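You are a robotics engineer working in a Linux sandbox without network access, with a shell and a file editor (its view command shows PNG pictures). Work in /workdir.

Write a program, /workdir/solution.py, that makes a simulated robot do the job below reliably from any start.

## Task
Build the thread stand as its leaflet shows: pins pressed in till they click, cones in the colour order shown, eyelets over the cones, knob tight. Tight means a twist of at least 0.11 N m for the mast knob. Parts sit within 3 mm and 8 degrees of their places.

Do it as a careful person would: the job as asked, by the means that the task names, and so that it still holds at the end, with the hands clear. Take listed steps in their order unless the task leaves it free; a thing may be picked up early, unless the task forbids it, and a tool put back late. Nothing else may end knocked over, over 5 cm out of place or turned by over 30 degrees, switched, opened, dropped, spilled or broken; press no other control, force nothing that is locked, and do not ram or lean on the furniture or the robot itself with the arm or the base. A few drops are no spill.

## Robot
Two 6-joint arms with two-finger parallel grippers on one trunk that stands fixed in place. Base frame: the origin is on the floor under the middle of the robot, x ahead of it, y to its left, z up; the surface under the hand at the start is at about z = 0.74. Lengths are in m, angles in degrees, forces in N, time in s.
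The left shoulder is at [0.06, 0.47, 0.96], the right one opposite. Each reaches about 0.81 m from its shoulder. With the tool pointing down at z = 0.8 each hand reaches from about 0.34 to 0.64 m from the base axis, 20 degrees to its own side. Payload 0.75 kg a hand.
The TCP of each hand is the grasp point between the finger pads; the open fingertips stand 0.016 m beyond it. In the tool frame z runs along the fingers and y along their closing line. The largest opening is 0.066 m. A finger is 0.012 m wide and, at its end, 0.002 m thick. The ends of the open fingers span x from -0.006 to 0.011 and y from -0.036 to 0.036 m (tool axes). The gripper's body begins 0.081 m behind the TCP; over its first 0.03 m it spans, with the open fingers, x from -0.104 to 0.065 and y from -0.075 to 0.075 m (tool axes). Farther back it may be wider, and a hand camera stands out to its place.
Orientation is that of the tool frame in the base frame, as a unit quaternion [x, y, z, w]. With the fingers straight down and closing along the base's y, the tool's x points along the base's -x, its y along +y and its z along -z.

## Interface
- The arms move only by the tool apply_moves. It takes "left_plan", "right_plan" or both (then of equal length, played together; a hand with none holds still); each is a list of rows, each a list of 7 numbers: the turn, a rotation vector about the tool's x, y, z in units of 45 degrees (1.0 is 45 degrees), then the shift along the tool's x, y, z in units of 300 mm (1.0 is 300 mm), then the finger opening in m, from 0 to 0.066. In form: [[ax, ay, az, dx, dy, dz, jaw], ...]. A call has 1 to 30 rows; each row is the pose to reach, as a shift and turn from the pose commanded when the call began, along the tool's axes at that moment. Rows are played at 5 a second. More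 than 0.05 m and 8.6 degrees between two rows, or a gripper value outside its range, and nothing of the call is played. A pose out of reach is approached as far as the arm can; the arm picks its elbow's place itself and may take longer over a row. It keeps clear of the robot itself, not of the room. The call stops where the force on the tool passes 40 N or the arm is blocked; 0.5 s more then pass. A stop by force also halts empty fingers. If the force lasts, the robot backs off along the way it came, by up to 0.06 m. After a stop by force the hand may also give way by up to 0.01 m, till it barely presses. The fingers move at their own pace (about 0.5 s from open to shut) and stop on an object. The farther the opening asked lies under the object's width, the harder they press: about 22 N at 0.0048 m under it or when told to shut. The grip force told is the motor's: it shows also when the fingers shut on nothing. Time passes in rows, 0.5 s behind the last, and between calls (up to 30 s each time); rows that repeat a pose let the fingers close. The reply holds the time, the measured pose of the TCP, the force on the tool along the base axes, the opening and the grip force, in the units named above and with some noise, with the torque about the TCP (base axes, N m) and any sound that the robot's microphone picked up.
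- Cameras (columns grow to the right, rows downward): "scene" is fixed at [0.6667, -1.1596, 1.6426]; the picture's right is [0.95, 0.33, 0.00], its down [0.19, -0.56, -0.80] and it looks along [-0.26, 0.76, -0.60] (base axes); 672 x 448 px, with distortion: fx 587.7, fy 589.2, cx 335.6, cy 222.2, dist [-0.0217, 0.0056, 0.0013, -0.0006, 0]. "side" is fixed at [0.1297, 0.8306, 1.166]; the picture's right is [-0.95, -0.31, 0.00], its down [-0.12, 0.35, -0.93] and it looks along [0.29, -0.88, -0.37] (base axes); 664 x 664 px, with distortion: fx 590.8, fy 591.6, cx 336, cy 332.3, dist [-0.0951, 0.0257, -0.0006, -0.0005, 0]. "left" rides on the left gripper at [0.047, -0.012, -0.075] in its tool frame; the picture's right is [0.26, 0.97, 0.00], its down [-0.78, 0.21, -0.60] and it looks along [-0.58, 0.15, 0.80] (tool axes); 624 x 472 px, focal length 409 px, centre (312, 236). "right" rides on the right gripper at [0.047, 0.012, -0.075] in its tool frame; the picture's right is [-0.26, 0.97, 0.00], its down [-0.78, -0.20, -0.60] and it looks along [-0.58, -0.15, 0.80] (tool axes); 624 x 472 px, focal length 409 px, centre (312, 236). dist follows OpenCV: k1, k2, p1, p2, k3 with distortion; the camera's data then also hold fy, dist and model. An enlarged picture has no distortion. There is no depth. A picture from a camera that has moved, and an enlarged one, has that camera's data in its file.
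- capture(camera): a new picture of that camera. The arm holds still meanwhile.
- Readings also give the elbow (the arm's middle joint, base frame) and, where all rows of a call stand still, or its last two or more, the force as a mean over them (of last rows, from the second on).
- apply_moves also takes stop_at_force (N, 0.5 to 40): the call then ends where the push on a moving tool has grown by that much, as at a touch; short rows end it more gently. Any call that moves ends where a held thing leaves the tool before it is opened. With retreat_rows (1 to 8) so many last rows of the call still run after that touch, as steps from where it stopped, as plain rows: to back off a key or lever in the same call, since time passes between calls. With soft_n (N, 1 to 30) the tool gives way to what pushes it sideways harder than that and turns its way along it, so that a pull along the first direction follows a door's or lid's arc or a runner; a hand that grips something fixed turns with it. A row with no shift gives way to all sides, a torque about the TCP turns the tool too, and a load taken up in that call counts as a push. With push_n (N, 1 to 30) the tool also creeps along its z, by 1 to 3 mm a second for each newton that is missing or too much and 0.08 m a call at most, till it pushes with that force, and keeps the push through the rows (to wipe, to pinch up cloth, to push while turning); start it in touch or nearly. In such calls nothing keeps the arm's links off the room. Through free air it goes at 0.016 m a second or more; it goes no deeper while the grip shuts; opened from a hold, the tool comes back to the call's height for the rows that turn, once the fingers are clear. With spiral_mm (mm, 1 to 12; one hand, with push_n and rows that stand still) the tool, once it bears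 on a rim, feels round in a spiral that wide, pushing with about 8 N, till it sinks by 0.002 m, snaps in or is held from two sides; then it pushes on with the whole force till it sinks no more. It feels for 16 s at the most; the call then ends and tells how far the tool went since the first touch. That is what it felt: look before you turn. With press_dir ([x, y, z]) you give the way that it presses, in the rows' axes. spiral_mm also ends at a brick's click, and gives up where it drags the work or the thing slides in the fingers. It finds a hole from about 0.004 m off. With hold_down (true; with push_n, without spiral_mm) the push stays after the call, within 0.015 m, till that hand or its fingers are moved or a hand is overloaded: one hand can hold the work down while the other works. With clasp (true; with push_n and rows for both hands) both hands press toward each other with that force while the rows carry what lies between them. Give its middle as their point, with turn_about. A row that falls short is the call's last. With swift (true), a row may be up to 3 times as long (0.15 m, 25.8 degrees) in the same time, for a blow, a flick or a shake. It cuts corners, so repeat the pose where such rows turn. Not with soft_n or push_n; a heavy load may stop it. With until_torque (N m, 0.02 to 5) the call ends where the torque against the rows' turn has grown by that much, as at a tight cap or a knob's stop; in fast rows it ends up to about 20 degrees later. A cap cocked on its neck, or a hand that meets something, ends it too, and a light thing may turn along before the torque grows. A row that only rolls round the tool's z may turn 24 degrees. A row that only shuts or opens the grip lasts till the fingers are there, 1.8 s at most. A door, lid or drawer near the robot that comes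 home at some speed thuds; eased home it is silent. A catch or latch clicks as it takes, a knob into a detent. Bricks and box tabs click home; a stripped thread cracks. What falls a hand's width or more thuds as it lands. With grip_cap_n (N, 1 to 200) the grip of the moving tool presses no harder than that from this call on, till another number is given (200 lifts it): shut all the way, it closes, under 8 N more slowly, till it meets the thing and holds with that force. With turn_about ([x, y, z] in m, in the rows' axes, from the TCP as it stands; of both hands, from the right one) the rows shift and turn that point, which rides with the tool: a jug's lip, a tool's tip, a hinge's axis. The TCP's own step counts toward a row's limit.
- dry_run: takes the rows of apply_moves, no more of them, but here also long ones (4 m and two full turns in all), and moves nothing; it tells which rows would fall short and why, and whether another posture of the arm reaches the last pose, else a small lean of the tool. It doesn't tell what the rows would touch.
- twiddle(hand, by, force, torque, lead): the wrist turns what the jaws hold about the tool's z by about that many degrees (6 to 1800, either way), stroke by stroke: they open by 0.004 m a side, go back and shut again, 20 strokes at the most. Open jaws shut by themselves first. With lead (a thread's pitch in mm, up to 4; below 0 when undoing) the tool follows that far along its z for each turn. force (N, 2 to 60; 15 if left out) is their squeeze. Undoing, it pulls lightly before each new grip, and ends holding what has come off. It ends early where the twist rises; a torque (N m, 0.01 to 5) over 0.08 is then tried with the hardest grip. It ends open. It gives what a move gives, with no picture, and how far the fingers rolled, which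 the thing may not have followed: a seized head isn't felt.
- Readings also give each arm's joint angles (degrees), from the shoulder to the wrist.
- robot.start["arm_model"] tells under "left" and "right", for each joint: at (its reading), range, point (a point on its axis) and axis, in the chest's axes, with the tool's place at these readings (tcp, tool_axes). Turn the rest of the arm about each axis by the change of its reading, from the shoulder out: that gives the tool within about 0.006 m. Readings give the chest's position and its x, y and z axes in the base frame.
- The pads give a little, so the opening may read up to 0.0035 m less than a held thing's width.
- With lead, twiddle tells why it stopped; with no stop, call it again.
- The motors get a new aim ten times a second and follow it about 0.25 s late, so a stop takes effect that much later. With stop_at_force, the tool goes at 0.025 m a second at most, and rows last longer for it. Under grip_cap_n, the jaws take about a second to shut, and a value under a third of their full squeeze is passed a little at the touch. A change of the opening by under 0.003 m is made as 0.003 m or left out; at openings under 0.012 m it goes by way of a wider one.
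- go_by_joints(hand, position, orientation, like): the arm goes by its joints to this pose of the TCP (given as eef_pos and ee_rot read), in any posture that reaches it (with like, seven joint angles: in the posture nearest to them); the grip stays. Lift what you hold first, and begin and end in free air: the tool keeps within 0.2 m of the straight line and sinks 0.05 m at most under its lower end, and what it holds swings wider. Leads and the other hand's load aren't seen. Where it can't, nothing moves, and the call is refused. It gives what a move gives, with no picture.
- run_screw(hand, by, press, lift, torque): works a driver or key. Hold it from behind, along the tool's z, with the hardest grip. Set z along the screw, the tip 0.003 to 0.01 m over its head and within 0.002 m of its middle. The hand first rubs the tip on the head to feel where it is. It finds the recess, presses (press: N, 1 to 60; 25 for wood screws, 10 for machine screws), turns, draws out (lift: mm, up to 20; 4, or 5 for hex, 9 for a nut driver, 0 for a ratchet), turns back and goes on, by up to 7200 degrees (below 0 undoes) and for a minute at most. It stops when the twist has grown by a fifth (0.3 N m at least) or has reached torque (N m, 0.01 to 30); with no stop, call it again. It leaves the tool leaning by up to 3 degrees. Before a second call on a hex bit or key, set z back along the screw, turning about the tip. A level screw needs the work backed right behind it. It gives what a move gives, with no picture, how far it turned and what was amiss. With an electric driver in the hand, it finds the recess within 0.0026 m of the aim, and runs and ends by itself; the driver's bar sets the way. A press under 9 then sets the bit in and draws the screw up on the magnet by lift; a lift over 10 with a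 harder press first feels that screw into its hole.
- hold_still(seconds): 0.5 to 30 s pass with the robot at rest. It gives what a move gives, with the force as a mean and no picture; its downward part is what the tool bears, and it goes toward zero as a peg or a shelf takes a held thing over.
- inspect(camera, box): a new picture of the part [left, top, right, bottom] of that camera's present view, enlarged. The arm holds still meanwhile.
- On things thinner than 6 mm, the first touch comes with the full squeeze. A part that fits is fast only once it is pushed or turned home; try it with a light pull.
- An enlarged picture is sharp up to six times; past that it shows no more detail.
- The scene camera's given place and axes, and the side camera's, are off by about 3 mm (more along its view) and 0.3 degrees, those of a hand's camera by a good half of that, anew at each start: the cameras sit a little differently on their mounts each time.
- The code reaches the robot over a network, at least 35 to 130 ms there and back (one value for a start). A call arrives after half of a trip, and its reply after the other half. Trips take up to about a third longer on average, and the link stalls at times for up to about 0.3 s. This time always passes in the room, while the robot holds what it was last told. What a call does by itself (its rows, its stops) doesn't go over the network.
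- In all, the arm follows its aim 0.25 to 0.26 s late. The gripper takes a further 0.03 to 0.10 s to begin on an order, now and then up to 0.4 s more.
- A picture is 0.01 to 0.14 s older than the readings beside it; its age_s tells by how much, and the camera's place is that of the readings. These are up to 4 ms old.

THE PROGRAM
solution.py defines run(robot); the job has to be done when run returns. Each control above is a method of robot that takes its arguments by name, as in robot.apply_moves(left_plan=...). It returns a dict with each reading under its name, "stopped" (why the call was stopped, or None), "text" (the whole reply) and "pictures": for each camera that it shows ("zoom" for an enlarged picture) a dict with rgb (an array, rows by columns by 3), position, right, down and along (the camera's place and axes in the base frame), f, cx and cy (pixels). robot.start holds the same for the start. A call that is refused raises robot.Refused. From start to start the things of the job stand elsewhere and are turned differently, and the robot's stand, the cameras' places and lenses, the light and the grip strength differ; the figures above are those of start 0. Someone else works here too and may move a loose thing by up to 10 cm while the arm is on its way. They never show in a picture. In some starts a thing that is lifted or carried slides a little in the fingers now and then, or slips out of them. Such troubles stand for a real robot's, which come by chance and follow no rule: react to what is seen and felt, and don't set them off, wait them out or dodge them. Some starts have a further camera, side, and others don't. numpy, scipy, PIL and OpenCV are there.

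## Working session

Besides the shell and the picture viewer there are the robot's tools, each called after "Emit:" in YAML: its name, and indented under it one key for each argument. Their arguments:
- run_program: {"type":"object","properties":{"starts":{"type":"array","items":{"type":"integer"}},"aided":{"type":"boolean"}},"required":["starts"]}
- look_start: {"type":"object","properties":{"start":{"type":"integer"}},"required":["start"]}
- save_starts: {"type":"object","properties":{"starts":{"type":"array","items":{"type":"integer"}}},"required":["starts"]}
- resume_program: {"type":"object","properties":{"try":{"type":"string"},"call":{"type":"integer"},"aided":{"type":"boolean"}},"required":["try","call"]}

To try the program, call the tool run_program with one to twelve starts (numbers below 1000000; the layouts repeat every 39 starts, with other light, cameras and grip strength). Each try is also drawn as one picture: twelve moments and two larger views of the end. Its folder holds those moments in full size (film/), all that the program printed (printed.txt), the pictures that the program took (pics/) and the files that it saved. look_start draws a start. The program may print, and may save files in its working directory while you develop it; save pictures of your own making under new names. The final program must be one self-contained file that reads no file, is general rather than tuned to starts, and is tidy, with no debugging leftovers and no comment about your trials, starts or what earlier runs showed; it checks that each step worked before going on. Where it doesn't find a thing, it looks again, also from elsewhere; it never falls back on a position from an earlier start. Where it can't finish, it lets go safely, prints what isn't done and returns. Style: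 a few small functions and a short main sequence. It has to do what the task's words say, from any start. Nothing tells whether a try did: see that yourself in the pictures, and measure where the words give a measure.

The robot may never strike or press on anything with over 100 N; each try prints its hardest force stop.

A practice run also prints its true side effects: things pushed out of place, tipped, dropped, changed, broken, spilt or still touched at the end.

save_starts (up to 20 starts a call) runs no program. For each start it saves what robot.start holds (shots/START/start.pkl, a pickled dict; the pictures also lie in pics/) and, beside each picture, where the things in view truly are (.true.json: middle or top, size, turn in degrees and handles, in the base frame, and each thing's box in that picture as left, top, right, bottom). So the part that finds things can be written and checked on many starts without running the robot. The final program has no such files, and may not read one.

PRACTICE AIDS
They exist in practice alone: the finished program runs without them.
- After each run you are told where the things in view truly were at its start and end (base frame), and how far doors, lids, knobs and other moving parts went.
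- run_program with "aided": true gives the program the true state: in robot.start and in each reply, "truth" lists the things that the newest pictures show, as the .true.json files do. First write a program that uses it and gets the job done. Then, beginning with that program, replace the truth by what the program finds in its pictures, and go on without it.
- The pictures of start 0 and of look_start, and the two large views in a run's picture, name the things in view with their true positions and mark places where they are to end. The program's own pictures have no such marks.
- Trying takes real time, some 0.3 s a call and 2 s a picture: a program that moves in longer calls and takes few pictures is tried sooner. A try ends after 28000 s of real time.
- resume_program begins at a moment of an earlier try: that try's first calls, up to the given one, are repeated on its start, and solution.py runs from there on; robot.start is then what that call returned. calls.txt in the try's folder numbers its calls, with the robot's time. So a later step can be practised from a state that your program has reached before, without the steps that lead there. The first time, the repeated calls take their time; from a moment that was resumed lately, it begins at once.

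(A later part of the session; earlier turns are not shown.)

```bash
cd /workdir; cat src/c_vision.py
```

```text
# ------------------------------------------------------------------ vision

TONES = np.array([[1, 3, 0], [1, -3, 3], [1, 0, -3]], np.float32) / 3


def camera_pose(picture):
    pose = shift(picture['position'])
    pose[:3, :3] = Rotation.from_matrix(np.transpose([picture[k] for k in ('right', 'down', 'along')])).as_matrix()
    return pose


class Thing:
    """A part whose pose is estimated: in the room, on another thing or in a hand."""

    def __init__(self, cell, name, shape):
        self.cell, self.belief, self.name, self.shape = cell, cell.belief, name, shape
        self.slots, self.origin, self.parent = cell.belief.add(np.zeros(6)), shift(-Z), None
        self.placed = False
        cell.things.append(self)

    def suppose(self, pose, sigmas, parent=None):
        """Starts afresh from a pose that may be off by so many mm and degrees along its parent's axes."""
        self.origin, self.parent = (inv(parent.pose()) @ pose if parent else pose), parent
        self.belief.fade(self.slots, np.repeat([MM, DEG], 3) * sigmas)

    def loosen(self, sigmas):
        """Allows for a move by so many mm and degrees since the thing was last seen."""
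        self.belief.cov[self.slots, self.slots] += (np.repeat([MM, DEG], 3) * sigmas) ** 2

    @property
    def known(self):
        return self.origin[2, 3] > -1

    @property
    def squash(self):
        """The share of its width that a felt pad keeps between the fingers."""
        return min((self.parent.gap + 2.5 * MM) / .058, 1) if self.shape is PAD and isinstance(self.parent, Arm) else 1

    def ancestry(self):
        """The places in the belief on which the pose depends."""
        return np.r_[self.slots, self.parent.ancestry()] if self.parent else self.slots

    def local(self, x=None):
        pivot = FINGERTIP if isinstance(self.parent, Arm) else self.origin[:3, 3]
        return shift(pivot) @ twist((self.belief.x if x is None else x)[self.slots]) @ shift(-pivot) @ self.origin

    def pose(self, x=None):
        return self.parent.pose(x) @ self.local(x) if self.parent else self.local(x)

    def point(self, at=(0, 0, 0)):
        return carry(self.pose(), np.array([at]) * MM)[0]


class View:
    """A picture of a hand camera."""

    def __init__(self, arm, picture):
        self.arm, self.rgb = arm, picture['rgb']
        self.image = cv2.GaussianBlur(self.rgb.astype(np.float32), (0, 0), .8)
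        self.f, self.centre = picture['f'], np.array([picture['cx'], picture['cy']]) - .5
        self.size = np.array(self.rgb.shape[1::-1])
        self.q, self.gap = solve(arm.read_root, camera_pose(picture) @ inv(arm.read_mount)), arm.gap
        self.other_hand = body(arm.other, arm.other.joints(), arm.other.gap, loaded=False)
        self.mask_fingers()

    def mask_fingers(self):
        self.clear = np.ones(self.rgb.shape[:2], np.uint8)
        for side, part in product((-1, 1), (FINGER, CARRIAGE)):
            corners = self.pixels(carry(inv(self.arm.mount()), (part + Y * self.gap / 2) * [1, side, 1]))
            cv2.fillConvexPoly(self.clear, cv2.convexHull(np.clip(corners, -2e4, 2e4).astype(np.int32)), 0)
        self.clear = cv2.erode(self.clear, np.ones((3, 3), np.uint8), iterations=int(self.f / 100))

    def camera(self, x=None):
        return self.arm.pose(x, self.q) @ self.arm.mount(x)

    def pixels(self, points):
        return points[..., :2] / np.maximum(points[..., 2:], 2 * MM) * self.f + self.centre

    def enlarged(self, point, half):
        """A new picture of the part that reaches so far round a point."""
        at = carry(inv(self.camera()), point[None])[0]
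        size = self.size * np.clip(2 * half * self.f / abs(at[2]) / self.size[1], 1 / 6, .99)
        corner = np.clip(self.pixels(at) - size / 2, 0, self.size - size - .01)
        return self.arm.snap([*corner, *(corner + size)])

    def sample(self, image, uv):
        flat = uv.astype(np.float32).reshape(-1, max(uv.shape[-2], 1), 2)
        values = cv2.remap(image, flat, None, cv2.INTER_LINEAR) if flat.size else np.zeros(0)
        return values.reshape(uv.shape[:-1] + image.shape[2:])

    def tones(self, uv):
        """Lightness and two hues at these pixels, against those of the table."""
        return np.log(self.sample(self.image, uv) + 6) @ TONES - self.arm.table_tone

    def on_level(self, z):
        """A grid of the picture's clear pixels, and where their rays meet a level."""
        camera, uv = self.camera(), np.argwhere(self.clear[::4, ::4])[:, ::-1] * 4
        rays = (uv - self.centre) / self.f @ camera[:3, :2].T + camera[:3, 2]
        return uv, camera[:3, 3] + rays * (z - camera[2, 3]) / np.minimum(rays[:, 2:], -.01)

    def shows(self, points, but=()):
        """Which points, in the camera's frame, are in the picture with nothing known before them."""
        uv, camera = self.pixels(points), self.camera()
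        seen = (self.sample(self.clear, uv) > 0) & ((uv > 3) & (uv < self.size - 4)).all(1)
        seen[seen] = in_sight(self.arm.cell, camera[:3, 3], carry(camera, points[seen]), self.other_hand, but)
        return seen

    def edges(self, thing, pose):
        """A thing's edge points in view: in its own frame, in pixels, their normals and their tints."""
        place, along, outward, tint = thing.shape.outline(inv(pose)[:3, 3])
        place = place * [1, thing.squash, 1]
        uv, ahead, outside = (self.pixels(carry(pose, place + 1e-4 * step)) for step in (0, along, outward))
        normal = unit(ahead - uv) @ [[0, 1], [-1, 0]]
        normal *= np.sign(((outside - uv) * normal).sum(1))[:, None]
        seen = np.flatnonzero(((uv > 0) & (uv < self.size)).all(1))
        seen = seen[::len(seen) // 300 + 1]
        seen = seen[self.shows(carry(pose, place[seen]), [thing])]
        return place[seen], uv[seen], normal[seen], tint[seen]


def in_sight(cell, eye, points, balls, but=()):
    """Which points an eye sees past some balls and the known things."""
    rays, centres = unit(points - eye), balls[0] - eye
    along = np.clip(rays @ centres.T, 0, norm(points - eye, axis=1)[:, None])
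    seen = ((centres ** 2).sum(1) - 2 * along * (rays @ centres.T) + along ** 2 > (1.15 * balls[1]) ** 2).all(1)
    for thing in cell.parts:
        if thing not in but and thing.known and seen.any():
            back = inv(thing.pose())
            seen[seen] = ~thing.shape.hides(carry(back, eye[None])[0], carry(back, points[seen]))
    return seen


def contrast(change, tint):
    return np.where(tint.any(-1), (change * tint).sum(-1), norm(change, axis=-1) / 3 ** .5)


def rough_fit(view, thing, pose, root):
    """Tries poses over the likely range; returns the best, in standard deviations, and the step in pixels."""
    place, uv, normal, tint = (a[::len(a) // 150 + 1] for a in view.edges(thing, pose))
    moves = slopes(lambda w: view.pixels(carry(pose @ twist(root @ w), place)), np.zeros(6))
    _, spans, ways = np.linalg.svd((moves * normal[..., None]).sum(1), full_matrices=False)
    spans = 3.5 * spans[:4] / np.sqrt(len(uv) / 2)
    step = next(s for s in 1.5 * 1.15 ** np.arange(60) if np.prod(2 * np.round(spans / s) + 1) < 12000)
    trials = np.array(list(product(*(np.arange(-round(s / step), round(s / step) + 1) * step * 3.5 / s for s in spans))))
    trials = trials[norm(trials, axis=1) < 4] @ ways[:4]
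    image = cv2.GaussianBlur(view.image, (0, 0), .45 * step)
    at = uv + (moves @ trials.T).transpose(2, 0, 1)
    strength = contrast(view.sample(image, at + .8 * step * normal) - view.sample(image, at - .8 * step * normal), tint)
    score = (np.tanh(strength / 12) * view.sample(view.clear, at)).mean(1) - .004 * (trials ** 2).sum(1)
    return trials[score.argmax()], step


def nearest_edges(view, uv, normal, tint, reach):
    """For each point, how far along its normal the picture's edge lies, and how sure that is."""
    steps = np.arange(-reach - 1, reach + 2)[:, None]
    profile = sum(view.sample(view.image, (uv + k * normal @ [[0, 1], [-1, 0]])[:, None] + steps * normal[:, None])
                  for k in (-1, 0, 1)) / 3
    strength = contrast((profile[:, 2:] - profile[:, :-2]) / 2, tint[:, None])
    best = np.clip((strength * np.exp(-.7 * (steps[1:-1, 0] / reach) ** 2)).argmax(1), 1, 2 * reach - 1)
    a, b, c = (strength[np.arange(len(uv)), best + k] for k in (-1, 0, 1))
    offset = best - reach + np.clip((a - c) / 2 / np.minimum(a - 2 * b + c, -1e-6), -1, 1)
    return offset, np.clip((b - 1) / 3, 0, 1) * (b >= np.maximum(a, c))


def align(view, thing, pose, spread):
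    """Fits a thing to a picture: the change of its pose, its new covariance and the share of edges met."""
    root = np.linalg.cholesky(spread)
    if len(view.edges(thing, pose)[0]) < 12:
        return None, None, 0
    w, step = rough_fit(view, thing, pose, root)
    slack = np.hypot(.5, .12 * MM * view.f / norm(pose[:3, 3]))
    for reach in np.ceil(np.geomspace(max(2.5 * step, 4 * slack), 4 * slack, 5)).astype(int):
        place, uv, normal, tint = view.edges(thing, pose @ twist(root @ w))
        if len(uv) < 12:
            return None, None, 0
        miss, sure = nearest_edges(view, uv, normal, tint, reach)
        rates = slopes(lambda v: (view.pixels(carry(pose @ twist(root @ v), place)) * normal).sum(1), w)
        for scale in (1, .5, .3):
            weight = sure / (1 + (miss / (scale * reach)) ** 2) ** 2 / slack ** 2 * min(1, 60 / len(uv))
            certainty = rates.T @ (rates * weight[:, None]) + np.eye(6)
            change = np.linalg.solve(certainty, rates.T @ (weight * miss) - w)
            w, miss = w + change, miss - rates @ change
    met = sure * (np.abs(miss) < 3 * slack)
    TRACE(view, uv + normal * (rates @ change)[:, None], met, w)  # dev
    return root @ w, root @ inv(certainty) @ root.T, met.mean() * (norm(w) < 6)


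def measure(view, thing, least=.45):
    """Corrects the belief by how a thing shows in a picture; gives the share of its edges met, if enough."""
    slots = np.union1d(view.arm.ancestry(), thing.ancestry())
    pose, jacobian, spread = thing.belief.predict(lambda x: inv(view.camera(x)) @ thing.pose(x), slots)
    change, after, share = align(view, thing, pose, spread)
    NOTE(thing, share, change, after, least)  # dev
    if share >= least:
        thing.belief.correct(jacobian, spread, change, after)
    return share * (share >= least)


def calibrate(arm, views):
    """Finds how a camera sits on its hand, from where it shows the open fingers, and how it shows the table."""
    view, fingers = copy(views[0]), SimpleNamespace(shape=open_fingers(), squash=1)
    view.image, view.shows = np.max([v.image for v in views], 0), lambda points, _: points[:, 2] > 0
    view.clear = np.ones_like(view.clear)
    pose, jacobian, spread = arm.belief.predict(lambda x: inv(arm.mount(x)), arm.mount_slots)
    change, after, share = align(view, fingers, pose, spread)
    fingers.name = 'fingers'; NOTE(fingers, share, change, after, .6)  # dev
    if share > .6:
        arm.belief.correct(jacobian, spread, change, after + np.diag(np.repeat([.4 * MM, .1 * DEG], 3) ** 2))
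    tones = []
    for view in views:
        view.mask_fingers()
        uv, spots = view.on_level(TABLE)
        tones.append(view.tones(uv)[(np.abs(spots[:, :2] - [.44, 0]) < [.15, .55]).all(1)])
    arm.table_tone = np.median(np.concatenate(tones), 0)


def probes(shape, rest, random):
    """Points inside a resting thing, on the table around it and in its holes."""
    cloud = random.uniform(-1, 1, (60000, 3)) * (shape.span + .02)
    inside = carry(rest, cloud[shape.distance(cloud) < -2 * MM])
    cloud *= X + Y
    gap = np.min([shape.distance(carry(inv(rest), cloud + Z * z)) for z in (4 * MM, 20 * MM)], 0)
    holes = carry(rest, shape.holes) if len(shape.holes) == 7 and rest[2, 2] > .9 else np.zeros((0, 3))
    return np.r_[inside[:24], cloud[np.argsort(np.abs(gap - 5 * MM - .1 * shape.span))[:21]], holes]


def likeness(view, shape, points, spots):
    """How well a picture bears out that a thing rests at each spot (x, y, turn), and how much of it it would show."""
    back, marks = inv(view.camera()), np.zeros((2, len(spots)))
    places = spots * (X + Y) + TABLE * Z
    near = view.sample(view.clear, view.pixels(carry(back, places[:, None] + shape.span * around(5)))).any(1)
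    near |= view.sample(view.clear, view.pixels(carry(back, places + points[-1, 2] * Z))) > 0
    if near.any():
        poses = (back @ shift(places[near]) @ spin(2, spots[near, 2])).astype(np.float32)
        uv = view.pixels(carry(poses, points.astype(np.float32)))
        seen, found = view.sample(view.clear, uv), view.tones(uv)
        lights = np.sort(np.where(seen[:, 24:45], found[:, 24:45, 0], 9), 1)
        found[..., 0] -= lights[np.arange(len(uv)), seen[:, 24:45].sum(1) // 2, None]
        body = np.exp(-(((found[:, :24] - shape.paint) / ([.35, .08, .08] + .25 * np.abs(shape.paint))) ** 2).sum(-1))
        ring = np.exp(-((found[:, 24:45] / [.35, .07, .07]) ** 2).sum(-1))
        hole = np.clip(1.5 * (np.sort(found[:, 45:-1, 0])[:, 1] - found[:, -1, 0]), .15, 1) if len(points) > 45 else 1
        shown = seen[:, :24].mean(1) * np.sqrt(seen[:, 24:45].mean(1)) * seen[:, 45:].all(1)
        marks[:, near] = (body * seen[:, :24]).mean(1) * np.sqrt((ring * seen[:, 24:45]).mean(1)) * hole * (shown > 0), shown
    return marks


def sightings(cell, views, shape, rest, middle, reach):
    """Poses, likeliest first, at which a thing of this shape may rest within reach of a point of the table."""
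    def score(spots):
        borne_out, shown = sum(likeness(view, shape, points, spots) for view in views)
        return borne_out / (shown + .5)

    points, pool = probes(shape, rest, cell.random), np.zeros((1, 3))
    for view in views:
        spots = view.on_level(TABLE + points[-1, 2])[1]
        spots[:, 2] = cell.random.uniform(-np.pi, np.pi, len(spots))
        spots = np.r_[spots[(np.abs(spots[:, :2] - middle[:2]) < reach).all(1)], pool[:1]]
        pool = np.r_[pool, spots[np.argsort(-likeness(view, shape, points, spots)[0])[:200]]]
    spots = apart(pool, score(pool), .1 * shape.span + 2 * MM)[:80]
    for size in np.geomspace(.15 * shape.span, MM, 8):
        steps = cell.random.normal(0, size, (12, len(spots), 3)) * [1, 1, 1 / shape.span]
        trials = spots + steps * (np.arange(12) > 0)[:, None, None]
        scores = score(trials.reshape(-1, 3)).reshape(12, -1)
        spots = trials[scores.argmax(0), np.arange(len(spots))]
    spots = apart(spots, scores.max(0), .02)
    SIGHT(np.c_[score(spots), spots] if len(spots) else [])  # dev
    return [shift([x, y, TABLE]) @ spin(2, turn) @ rest for x, y, turn in spots]


def apart(spots, scores, distance):
    """The spots that score, best first, without those near a better one."""
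    spots = spots[np.argsort(-scores)[:(scores > .03).sum()]]
    return spots[~np.tril(cdist(spots[:, :2], spots[:, :2]) < distance, -1).any(1)]
```

```bash
cd /workdir; cat src/d_arm.py src/e_plan.py
```

```text
# -------------------------------------------------------------------- arms

STIFFNESS = np.array([43, 380, 380, 76, 100, 10.4])
FRICTION = np.array([.26, .2, .48, .14, .13, .35]) * DEG
DRIFT = np.full(6, .04 * DEG)


def fill(low, high, radius):
    """Balls (x, y, z, radius) that fill a box given in mm."""
    rows = [np.linspace(a + radius, b - radius, int(np.ceil((b - a - 2 * radius) / (1.5 * radius))) + 1)
            for a, b in zip(low, high)]
    return np.array([[*p, radius] for p in product(*rows)]) * MM


FINGER_BALLS = np.r_[np.array([[3.7 - .08 * d + x * (3 + .15 * d), 1.3 + .29 * d, 16 - d, 1.6 + .2 * d] for x in (-1, 0, 1)
                               for d in (1.5, 5, 10, 16, 24, 34, 46, 58)]) * MM, fill((-26, 2, -74), (24, 48, -48), 13)]
HAND_BALLS = np.r_[fill((-30, -77, -96), (30, 77, -68), 14), fill((-38, -36, -235), (34, 36, -90), 36),
                   fill((-116, -27, -131), (-36, 27, -85), 16), fill((40, -24, -92), (66, 24, -68), 11)]


class Arm:
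    """One arm. Its joint angles are the true ones as far as they are known, unless called readings."""

    def __init__(self, cell, side):
        robot, belief = cell.robot, cell.belief
        self.cell, self.robot, self.belief, self.side = cell, robot, belief, side
        self.shoulder, self.read_root = SHOULDERS[side], shift(SHOULDERS[side])
        self.signs = np.array([1, 1, 1, 1, 1, 1] if side == 'right' else [-1, 1, 1, -1, 1, -1])
        self.offset_slots, self.drift_slots = belief.add(np.full(6, 1.5 * DEG)), belief.add(DRIFT)
        self.flex_slots = belief.add(np.array([0, .05, .15, .2, .3, .2]) * DEG)
        self.mount_slots = belief.add(np.repeat([2 * MM, .2 * DEG], 3))
        self.root_slots = belief.add([0, 3 * MM, 4 * MM, .25 * DEG, .25 * DEG, 0])
        self.jaw, self.table_tone = OPEN, np.zeros(3)
        self.take(robot.start)
        self.read_mount = inv(self.read_pose) @ camera_pose(robot.start['pictures'][side])
        self.aim, self.doubt = self.reading - self.sag(self.reading), np.full(6, 30.)

    def take(self, reply):
        self.reply, self.gap = reply, reply[self.side + '_finger_gap']
        self.read_pose = shift(reply[self.side + '_eef_pos'])
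        self.read_pose[:3, :3] = Rotation.from_quat(reply[self.side + '_ee_rot']).as_matrix()
        q = np.delete(reply[self.side + '_joint angles'], 2) * DEG * self.signs
        poses = chain(self.read_root, q)
        self.reading = q + np.linalg.pinv(levers(poses, poses[-1][:3, 3])) @ (self.read_pose - poses[-1])[:3, 3]
        self.force = np.array(reply.get(self.side + '_mean force', reply[self.side + '_contact_force']))

    @property
    def held(self):
        return next((thing for thing in self.cell.parts if thing.parent is self), None)

    def ancestry(self):
        return np.arange(self.offset_slots[0], self.root_slots[-1] + 1)

    def error(self, q, x=None):
        x = self.belief.x if x is None else x
        return x[self.offset_slots] + x[self.drift_slots] + x[self.flex_slots] * weight_torques(q)

    def joints(self, x=None, reading=None):
        reading = self.reading if reading is None else reading
        return reading + self.error(reading, x)

    def root(self, x=None):
        return self.read_root @ twist((self.belief.x if x is None else x)[self.root_slots])

    def mount(self, x=None):
        return self.read_mount @ twist((self.belief.x if x is None else x)[self.mount_slots])

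    def pose(self, x=None, reading=None):
        return chain(self.root(x), self.joints(x, reading))[-1]

    def sag(self, q):
        return weight_torques(q) / STIFFNESS

    def friction(self, q):
        return FRICTION + np.abs(self.sag(q)) * [0, .43, 0, 0, 0, 0]

    def send(self, aims, **options):
        """Plays the motors' aims as rows; tells whether nothing stopped them."""
        for first in range(0, len(aims), 30):
            part = aims[first:first + 30]
            steps = untwist(inv(chain(self.read_root, self.aim)[-1]) @ chain(self.read_root, part)[-1])
            rows = np.c_[steps[:, 3:] / (45 * DEG), steps[:, :3] / .3, np.full(len(part), self.jaw)]
            before, self.aim = self.reading, part[-1].copy()
            self.take(self.robot.apply_moves(**{self.side + '_plan': rows.tolist()}, **options))
            self.belief.fade(self.drift_slots, DRIFT, np.exp(-norm(self.reading - before) / .4))
            self.doubt += .15 + 8 * norm(self.reading - before)
            if self.reply['stopped'] or 'push_n' in options:
                self.aim, self.doubt = self.reading.copy(), np.full(6, 30.)
            if self.reply['stopped']:
                SHOW(self, 'STOPPED')  # dev
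                return False
        return True

    def follow(self, *legs, push=0 * Z, free=True, **options):
        """Moves along legs of (joint angles, pace), making up for sag and friction, pushing with a force."""
        aims, start = [self.aim], self.reading
        for path, pace in legs:
            wanted = np.vstack([start, path - self.error(path - self.error(path))])
            wanted = in_rows(wanted, pace)
            ways = np.tanh(np.diff(wanted, axis=0) / (.015 * DEG))
            aims += [*(wanted[1:] - self.sag(wanted[1:]) + ways * self.friction(wanted[1:]))]
            aims, start = aims + aims[-1:] * (pace > .1), wanted[-1]
        poses = chain(self.read_root, start)
        aims = np.array(aims) + np.outer(np.arange(len(aims)) > 0, push @ levers(poses, poses[-1][:3, 3]) / STIFFNESS)
        arrived = self.send(in_rows(aims, 1.15, thin=False)[1:], **options)
        LAG(self, wanted, ways, arrived and free)  # dev
        if arrived and free:
            self.learn(ways[-1], pace < .1)
        return arrived

    def learn(self, ways, slow):
        """Corrects where the motors are thought to aim by where the joints came to rest."""
        lag, friction = self.reading - self.sag(self.reading) - self.aim, self.friction(self.reading)
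        dragged = (np.abs(ways) > .9) & slow
        surprise = np.where(dragged, lag + ways * friction, lag - np.clip(lag, -1.3 * friction, 1.3 * friction))
        gain = self.doubt / (self.doubt + 1)
        self.aim, self.doubt = self.aim + gain * surprise, np.where(dragged, gain, self.doubt)

    def line(self, goal, start=None):
        """Joint angles along the straight way to a tool pose."""
        start = self.pose() if start is None else start
        step = untwist(inv(start) @ goal)
        count = int(max(norm(step[:3]) / .01, norm(step[3:]) / (3 * DEG))) + 1
        return solve(self.root(), np.array([start @ twist(step * (k + 1) / count) for k in range(count)]))

    def slide(self, goal, pace=.6, **options):
        return self.follow((self.line(goal), pace), **options)

    def settle(self, goal, within, at=0 * Z, tries=4, legs=()):
        """Eases down to a pose, all joints on the move, until a point of the tool is near enough to its place."""
        q, above = solve(self.root(), np.array([goal, shift(5 * MM * Z) @ goal]))
        run_up = above - np.where(q - above > -.02 * DEG, .35, -.35) * DEG
        for _ in range(tries):
            self.follow(*legs, (run_up, .6), (np.linspace(run_up, q, 2)[1:], .075))
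            miss, legs = carry(goal - self.pose(), at[None])[0], ()
            SHOW(self, 'settle', goal)  # dev
            if norm(miss[:2]) < within[0] and abs(miss[2]) < within[1]:
                return True
        return False

    def grip(self, opening, **options):
        self.jaw = float(np.clip(opening, 0, OPEN))
        self.send(np.array([self.aim]), **options)

    def snap(self, box=None):
        if box is None:
            return View(self, self.robot.capture(camera=self.side)['pictures'][self.side])
        return View(self, self.robot.inspect(camera=self.side, box=[float(v) for v in box])['pictures']['zoom'])


def in_rows(path, pace, thin=True):
    """Spreads a path of joint angles into steps that one row may take."""
    tools = chain(np.eye(4), path)[-1]
    steps = untwist(inv(tools[:-1]) @ tools[1:])
    sizes = np.maximum.reduce([norm(steps[:, :3], axis=1) / .04, norm(steps[:, 3:], axis=1) / (7 * DEG),
                               np.abs(np.diff(path, axis=0)).max(1) / (7 * DEG)]) / pace + 1e-9
    marks = np.r_[0, np.cumsum(sizes if thin else np.ceil(sizes))]
    at = np.linspace(0, marks[-1], int(np.ceil(marks[-1])) + 1)
    return np.stack([np.interp(at, marks, column) for column in path.T], -1)


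# ---------------------------------------------------------------- planning

FOREARM_BALLS = np.array([[0, 0, z, .04] for z in np.arange(0, .31, .05)])
ROOM = .025


def balls_of(thing):
    """Balls that fill a held thing, in the tool's frame."""
    balls = np.concatenate([fill((c - h) / MM, (c + h) / MM, np.clip(h.min() / MM, 4, 14)) for c, h in
                            ((row[:3], np.maximum(row[3:6] + row[6] * (X + Y), 4 * MM)) for row in thing.shape.bulk)])
    balls = balls[thing.shape.distance(balls[:, :3]) < -.25 * balls[:, 3]]
    return np.c_[carry(thing.local(), balls[:, :3]), balls[:, 3]]


def body(arm, q, opening, loaded=True):
    """Centres and radii of balls that fill the forearm and hand, with what it holds."""
    fingers = [(FINGER_BALLS + [0, opening / 2, 0, 0]) * [1, side, 1, 1] for side in (-1, 1)]
    hand = np.concatenate([HAND_BALLS, *fingers] + ([balls_of(arm.held)] if arm.held and loaded else []))
    poses = chain(arm.root(), q)
    return (np.concatenate([carry(poses[-1], hand[:, :3]), carry(poses[2], FOREARM_BALLS[:, :3])], -2),
            np.r_[hand[:, 3], FOREARM_BALLS[:, 3]])


def gaps(arm, q, opening, skip=(), loaded=True):
    """How far each ball of the arm stays from all that is known, up to a limit, and the balls' radii."""
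    centres, sizes = body(arm, q, opening, loaded)
    radii = np.broadcast_to(sizes, centres.shape[:-1])
    gap = np.minimum(centres[..., 2] - TABLE - radii, 2 * ROOM)
    for thing in arm.cell.things:
        if thing.parent is not arm and thing not in skip:
            pose = thing.pose()
            near = ((centres - pose[:3, 3]) ** 2).sum(-1) < (thing.shape.span + radii + 2 * ROOM) ** 2
            gap[near] = np.minimum(gap[near], thing.shape.distance(carry(inv(pose), centres[near])) - radii[near])
    others, widths = body(arm.other, arm.other.joints(), arm.other.gap, loaded=False)
    near = (np.abs(centres - (others.max(0) + others.min(0)) / 2) < np.ptp(others, axis=0) / 2 + .12).all(-1)
    gap[near] = np.minimum(gap[near], (cdist(centres[near], others) - widths).min(1) - radii[near])
    return gap, sizes


def clearance(arm, q):
    return gaps(arm, q, max(arm.gap, arm.jaw))[0].min(-1)


def travel(a, b):
    return norm((a - b) * [.55, .55, .4, .2, .25, .15], axis=-1)


def route(arm, goal, count=200):
    """Legs of a way to a goal on which nothing is touched, through two random postures at most."""
    @cache
    def free(a, b):
        q = np.linspace(nodes[a], nodes[b], int(costs[a, b] / .012))
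        needed = np.minimum((end_room - 3 * MM + .12 * travel(q[:, None], ends)).min(1), ROOM)
        return (clearance(arm, q) > needed).all()

    ends, random = np.array([arm.joints(), goal]), arm.cell.random
    end_room, blend = clearance(arm, ends), np.clip(random.uniform(-.5, 1.5, (count, 1)), 0, 1)
    offsets = random.uniform((-.2, -.1, 0), (.03, .2, .3), (count, 3)) * random.uniform(.15, 1, (count, 1))
    tools = shift(offsets * np.sign(arm.shoulder)) @ chain(arm.root(), ends[0] + blend * (goal - ends[0]))[-1]
    spots = solve(arm.root(), tools)
    spots = spots[reachable(spots)]
    nodes = np.r_[ends, spots[clearance(arm, spots) > ROOM]]
    costs = travel(nodes[:, None], nodes) + .05 * (1 - np.eye(len(nodes)))
    for a, b in zip(*np.unravel_index(np.argsort(costs[:, :1] + costs + costs[1], None), costs.shape)):
        if all(start == end or free(start, end) for start, end in [(0, a), (b, 1), (a, b)]):
            path = nodes[list(dict.fromkeys([0, a, b, 1]))]
            return [(np.linspace(start, end, 12)[1:], 1.) for start, end in zip(path, path[1:])]
        if free.cache_info().misses > 4 * count:
            break
    raise Trouble(f'no free way for the {arm.side} arm')


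def go(arm, tool):
    if not arm.follow(*route(arm, solve(arm.root(), tool))):
        raise Trouble(f'the {arm.side} arm was stopped on its way')
```

```bash
cd /workdir; cat src/f_cell.py src/g_grasp.py
```

```text
# -------------------------------------------------------------------- cell

class Cell:
    """The two arms and all that is known of the things before them."""

    def __init__(self, robot):
        self.robot, self.belief, self.things, self.random = robot, Belief(), [], np.random.default_rng(0)
        self.arms = left, right = Arm(self, 'left'), Arm(self, 'right')
        left.other, right.other = right, left
        self.base, self.rack = Thing(self, 'base', BASE), Thing(self, 'rack', RACK)
        self.leaflet, self.mast = Thing(self, 'leaflet', LEAFLET), Thing(self, 'mast', MAST)
        self.pins, self.pads, self.holders = ([Thing(self, name, shape) for _ in HOLES] for name, shape in
                                              [('pin', PIN), ('felt pad', PAD), ('cone holder', HOLDER)])
        self.cones = [Thing(self, f'{colour} cone', shape) for colour, shape in CONES.items()]
        self.bobbin, self.bar = Thing(self, 'bobbin', BOBBIN), Thing(self, 'guide bar', BAR)
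        self.knob = Thing(self, 'knob', KNOB)
        self.parts, self.rest = list(self.things), Thing(self, 'the rest', UNSEEN)
        self.rest.suppose(shift(TABLE * Z), 0)

    def vacant(self, points, but=None):
        """How far these points of the table lie from all things that are known."""
        points = points * (X + Y) + (TABLE + 5 * MM) * Z
        return np.min([thing.shape.distance(carry(inv(thing.pose()), points))
                       for thing in self.parts if thing is not but], 0)


def adopt(thing, views, poses, sigmas, least=.5, parent=None):
    """Takes for a thing the pose that the pictures bear out best; tells whether any is good enough."""
    belief, outcomes = thing.belief, [(.15, thing.origin, thing.parent, thing.belief.x, thing.belief.cov)]
    for pose in poses:
        belief.x, belief.cov = outcomes[0][3].copy(), outcomes[0][4].copy()
        thing.suppose(pose, sigmas, parent)
        counts = np.array([len(view.edges(thing, inv(view.camera()) @ pose)[0]) for view in views])
        order = np.argsort(-counts * thing.cell.random.uniform(.6, 1, len(views)))[:(counts > .4 * counts.max()).sum()]
        shares = np.array([measure(views[k], thing, least) for k in order])
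        outcomes.append(((np.maximum(shares, .25) - least).sum(), thing.origin, parent, belief.x, belief.cov))
    best = max(outcomes, key=lambda outcome: outcome[0])
    ADOPT(thing, outcomes)  # dev
    _, thing.origin, thing.parent, belief.x, belief.cov = best
    return best is not outcomes[0]


def seek(things, views, middle, reach):
    """Finds like things that stand on the table within reach of a point; gives those that were not found."""
    cell, shape, missing = things[0].cell, things[0].shape, []
    poses, slack = sightings(cell, views, shape, np.eye(4), middle, reach), 4 + 70 * shape.span * (not shape.round)
    for thing in things:
        poses = [pose for pose in poses if cell.vacant(pose[None, :3, 3], thing) > 5 * MM]
        tried = poses[:4] + [pose @ spin(2, np.pi) for pose in poses[:2] if not shape.round]
        if not adopt(thing, views, tried, (slack, slack, .2, .05, .05, 5 * (not shape.round))):
            missing.append(thing)
    return missing


# ------------------------------------------------------------------ survey

OUTLOOKS = [(.44, 60, -15, -50), (.5, 30, 5, 50), (.37, 60, -15, 25), (.3, 50, -15, 25), (.44, 30, -5, -50),
            (.22, 40, -15, -25), (.44, -20, -15, 50), (.3, -10, -5, 25), (.22, 0, -15, 0)]


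def outlook(arm, reach, azimuth, tilt, turn):
    inward = -np.sign(arm.shoulder[1]) * DEG
    return pointing((shift(arm.shoulder) @ spin(2, azimuth * inward) @ [reach, 0, .11, 1])[:3],
                    (azimuth + turn) * inward, tilt * DEG)


def park(arm):
    tool = outlook(arm, *OUTLOOKS[-1])
    if norm(tool - arm.pose()) > .1:
        go(arm, tool)


def park_both(first):
    with suppress(Trouble):
        park(first)
    park(first.other)
    park(first)


def look_round(arm, variety):
    """Pictures from high over an arm's half of the table."""
    views = []
    for spot in OUTLOOKS:
        with suppress(Trouble):
            go(arm, outlook(arm, *(spot + variety * arm.cell.random.uniform(-1, 1, 4) * [.03, 8, 5, 25])))
            views.append(arm.snap())
    return views


def find_base(cell, views):
    poses = sightings(cell, views, BASE, np.eye(4), np.array([.47, 0, 0]), (.2, .25))[:5]
    poses = [pose if pose[0, 0] > 0 else pose @ shift(.036 * X) @ spin(2, np.pi) for pose in poses]
    return adopt(cell.base, views, poses, (25, 25, .2, .02, .02, 4), .6)


def find_leaflet(cell, views):
    poses = [cell.base.pose() @ shift([x, y, .005]) @ spin(1, 30 * DEG) for x in (.12, .16) for y in (-.09, -.03, .03, .09)]
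    return adopt(cell.leaflet, views, poses, (15, 20, 1, .1, .3, 4))


def find_rods(cell, views):
    """Finds the mast at one end of the rack, and so the pins beside it."""
    ends = [cell.rack.pose() @ spin(2, turn) for turn in (0, np.pi)]
    if not adopt(cell.mast, views, [end @ shift([0, -.1, .004]) for end in ends], (1, 1, .3, .5, .5, 1.5), .35, cell.rack):
        return False
    end = min(ends, key=lambda end: (inv(end) @ cell.mast.pose())[1, 3])
    for k, pin in enumerate(cell.pins):
        pin.suppose(end @ shift([0, .1 - .05 * k, .004]), (.7, .7, .3, .7, .7, 0), cell.rack)
    return True


def recognise(cell, views):
    """Looks in the pictures for all that is not yet known; gives the names of what is still missing."""
    if not (cell.base.known or find_base(cell, views)):
        return ['base']
    if not cell.leaflet.known:
        find_leaflet(cell, views)
    for kind in [cell.holders, [cell.bar], [cell.rack], *([cone] for cone in cell.cones), cell.pads, [cell.knob], [cell.bobbin]]:
        if unknown := [thing for thing in kind if not thing.known]:
            seek(unknown, views, cell.base.point((30, 0, 0)), (.3, .6))
    if cell.rack.known and not cell.mast.known:
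        find_rods(cell, views)
    return [thing.name for thing in cell.things if not thing.known]


def survey(cell):
    park(cell.arms[1])
    views = []
    for variety in (0, 1, 1):
        for arm in cell.arms:
            views += look_round(arm, variety)
            if not variety:
                calibrate(arm, [view for view in views if view.arm is arm])
        if not (missing := recognise(cell, views)):
            cell.rest.shape = SURROUNDINGS
            cell.rest.suppose(cell.base.pose(), 0)
            return views
        print('missing', missing)  # dev
    raise Trouble('not found: ' + ', '.join(missing))


# ------------------------------------------------------------------ grasps

def grips(at, tilts, anchor=FINGERTIP, azimuth=0, cost=0):
    """Tool poses in a part's frame that bring a point of the fingers to a point given in mm, and their costs."""
    return [(pointing(np.array(at) * MM, azimuth * DEG, tilt * DEG) @ shift(-anchor), cost) for tilt in tilts]


def handling(width, force, likeness, *choices):
    """A part's width in mm, the squeeze in N that it gets, the turn in degrees that leaves it the same, and its grips."""
    poses, costs = map(np.array, zip(*sum(choices, [])))
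    turns = spin(2, np.arange(0, 360, likeness) * DEG)
    return SimpleNamespace(width=width * MM, force=force, turns=turns, grips=poses, costs=costs)


LOW_TILTS, LIFT = (12, 24, 33, 41, 48), .045
HANDLING = {
    PIN: handling(8, 200, 12, grips((0, 0, 52), (28, 37, 46, 55), FINGER_PAD), grips((0, 0, 64), (62, 70), cost=.5)),
    PAD: handling(58, 4, 8, grips((0, 0, 4.4), LOW_TILTS), grips((-6, 0, 4.4), (41, 50), cost=2)),
    HOLDER: handling(39, 15, 8, grips((0, 0, 22), LOW_TILTS, FINGER_PAD), grips((0, 0, 24), (52, 58), cost=.5)),
    BOBBIN: handling(21, 12, 4, grips((0, 0, 4.4), (*LOW_TILTS, 37))),
    MAST: handling(12, 200, 90, grips((0, 0, 140), (28, 37, 46, 55), FINGER_PAD), grips((0, 0, 110), (62, 70), cost=.5)),
    BAR: handling(18, 200, 360, *(grips((0, y, 4.6), LOW_TILTS, azimuth=azimuth, cost=(y / 45) ** 2)
                             for y in (0, -24, 24, -66, 66) for azimuth in (90, -90))),
    KNOB: handling(24, 15, 8, grips((0, 0, 6.5), LOW_TILTS)),
    **dict.fromkeys(CONES.values(), handling(45, 15, 12, grips((0, 0, 86), (*LOW_TILTS, 56), FINGER_PAD)))}


class Seat:
    """A place for a part on a parent thing. In mm: where, over what depth they mate and how far above it's let go."""

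    def __init__(self, parent, at, depth=0, drop=0, play=3, turned=np.eye(4), clicks=False, lean=0):
        self.parent, self.local = parent, shift(np.array(at) * MM) @ turned
        self.depth, self.drop, self.play, self.clicks = depth * MM, drop * MM, play * MM, clicks
        self.lean = lean * DEG

    def pose(self, height=0.):
        return shift(height * Z) @ self.parent.pose() @ self.local

    def leaning(self, arm, lean, ahead):
        """Tips a part toward the robot and moves it the other way, in the direction in which an arm yields most."""
        way = unit(X + Y * np.sign(arm.shoulder))
        return twist(np.r_[ahead * way, lean * np.cross(way, Z)])


def opening(thing, spare):
    return min(HANDLING[thing.shape].width + spare, OPEN)


def rate(arm, thing, pose, lift, holds=None, spare=.016, skip=()):
    """What it costs to hold a thing at a pose, by grip and turn; infinite where the arm can't come, lift and leave."""
    ways = HANDLING[thing.shape]
    holds = ways.grips if holds is None else holds
    tools = pose @ ways.turns @ holds[:, None]
    stops = np.stack([shift(k * lift * Z) @ tools for k in (0, .5, 1)] + [tools @ shift(-k * Z) for k in (.025, .05)], 2)
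    q = solve(arm.root(), stops)
    margins = np.minimum(q - LOWEST, HIGHEST - q).min(2)
    costs = np.exp(-np.maximum(margins, 0) / (8 * DEG)).sum(-1) + .25 * q[:, :, 0, 3] ** 2 + .3 * tools[..., 2, 2]
    fine = (margins > 1.5 * DEG).all(-1) & (np.ptp(q, axis=2).max(-1) < 45 * DEG) & (tools[..., 2, 2] < -.2)
    if fine.any():
        gap, radii = gaps(arm, q[fine], opening(thing, spare), skip, loaded=False)
        costs[fine] += .03 * (np.maximum(1 - gap / np.minimum(3 * radii, .018), 0) ** 2).sum((1, 2))
        fine[fine] = (gap > np.minimum(.3 * radii - .5 * MM, 3 * MM)).all((1, 2))
    return np.where(fine, costs + .3, np.inf)


def rate_seat(arm, thing, seat, holds=None):
    costs = rate(arm, thing, seat.pose(seat.drop), seat.depth - seat.drop + .015, holds, .006, [thing])
    if seat.lean:
        costs += rate(arm, thing, seat.pose(seat.depth) @ seat.leaning(arm, seat.lean, 0), .015, holds, 0, [thing]) / 3
    return costs


def relays(thing):
    """Places where one hand may leave a thing for the next."""
    cell = thing.cell
    if thing.shape is PIN:
        seats = [Seat(cell.base, at - 13 * Z, 13, 2, 1) for at in HOLES]
        return [seat for seat in seats if min(norm(pin.point() - seat.pose()[:3, 3]) for pin in cell.pins) > .02]
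    turns = [spin(2, k * np.pi / 4) for k in range(8)]
    rests = {MAST: [turn @ shift([-.11, 0, .006]) @ spin(1, np.pi / 2) for turn in turns], BAR: turns}
    seats = [Seat(cell.base, (x, y, 0), turned=rest) for rest in rests.get(thing.shape, turns[:1])
             for x in (-100, -140, -180) for y in range(-200, 201, 40)]
    outlines = carry(np.array([seat.pose() for seat in seats]), thing.shape.edges[::7, 0])
    on_table = carry(inv(cell.base.pose()), outlines)[..., 0].min(1) > -.225
    room = np.minimum(cell.vacant(outlines, thing).min(1), .04) * on_table
    merit = room - .05 * np.abs(outlines[..., 1].mean(1)) + cell.random.uniform(0, .004, len(seats))
    return [seats[k] for k in np.argsort(-merit)[:10] if room[k] > .015]


def options(thing, seat, onward=0):
    """Ways to bring a thing to a seat: their cost, the thing, the arm, the grip and the seat."""
    for arm in thing.cell.arms:
        if thing.parent is arm:
            yield rate_seat(arm, thing, seat, inv(thing.local())[None]).min() + onward, thing, arm, None, seat
        elif not arm.other.held:
            costs = rate_seat(arm, thing, seat).min(1) + onward
            if np.isfinite(costs).any():
                costs += rate(arm, thing, thing.pose(), LIFT).min(1) + HANDLING[thing.shape].costs
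            yield costs.min(), thing, arm, costs.argmin(), seat


def plan(things, goal):
    """The best way to bring one of these things to the goal, or to a relay on the way there."""
    ways, cell = [way for thing in things for way in options(thing, goal)], goal.parent.cell
    if min(way[0] for way in ways) > 4:
        last = [rate_seat(arm, things[0], goal).min(1) for arm in cell.arms]
        thing = min(things, key=lambda thing: norm(thing.point() - cell.base.point((-100, 0, 0))))
        for seat in relays(thing):
            onward = min((rate_seat(arm, thing, seat).min(1) + cost).min() for arm, cost in zip(cell.arms, last))
            ways += options(thing, seat, min(onward, 50) + 3)
    cost, *way = min(ways, key=lambda way: way[0])
    if np.isinf(cost):
        raise Trouble(f'no way to bring the {things[0].name} to its place')
    PLAN(cost, *way, goal)  # dev
    return way
```

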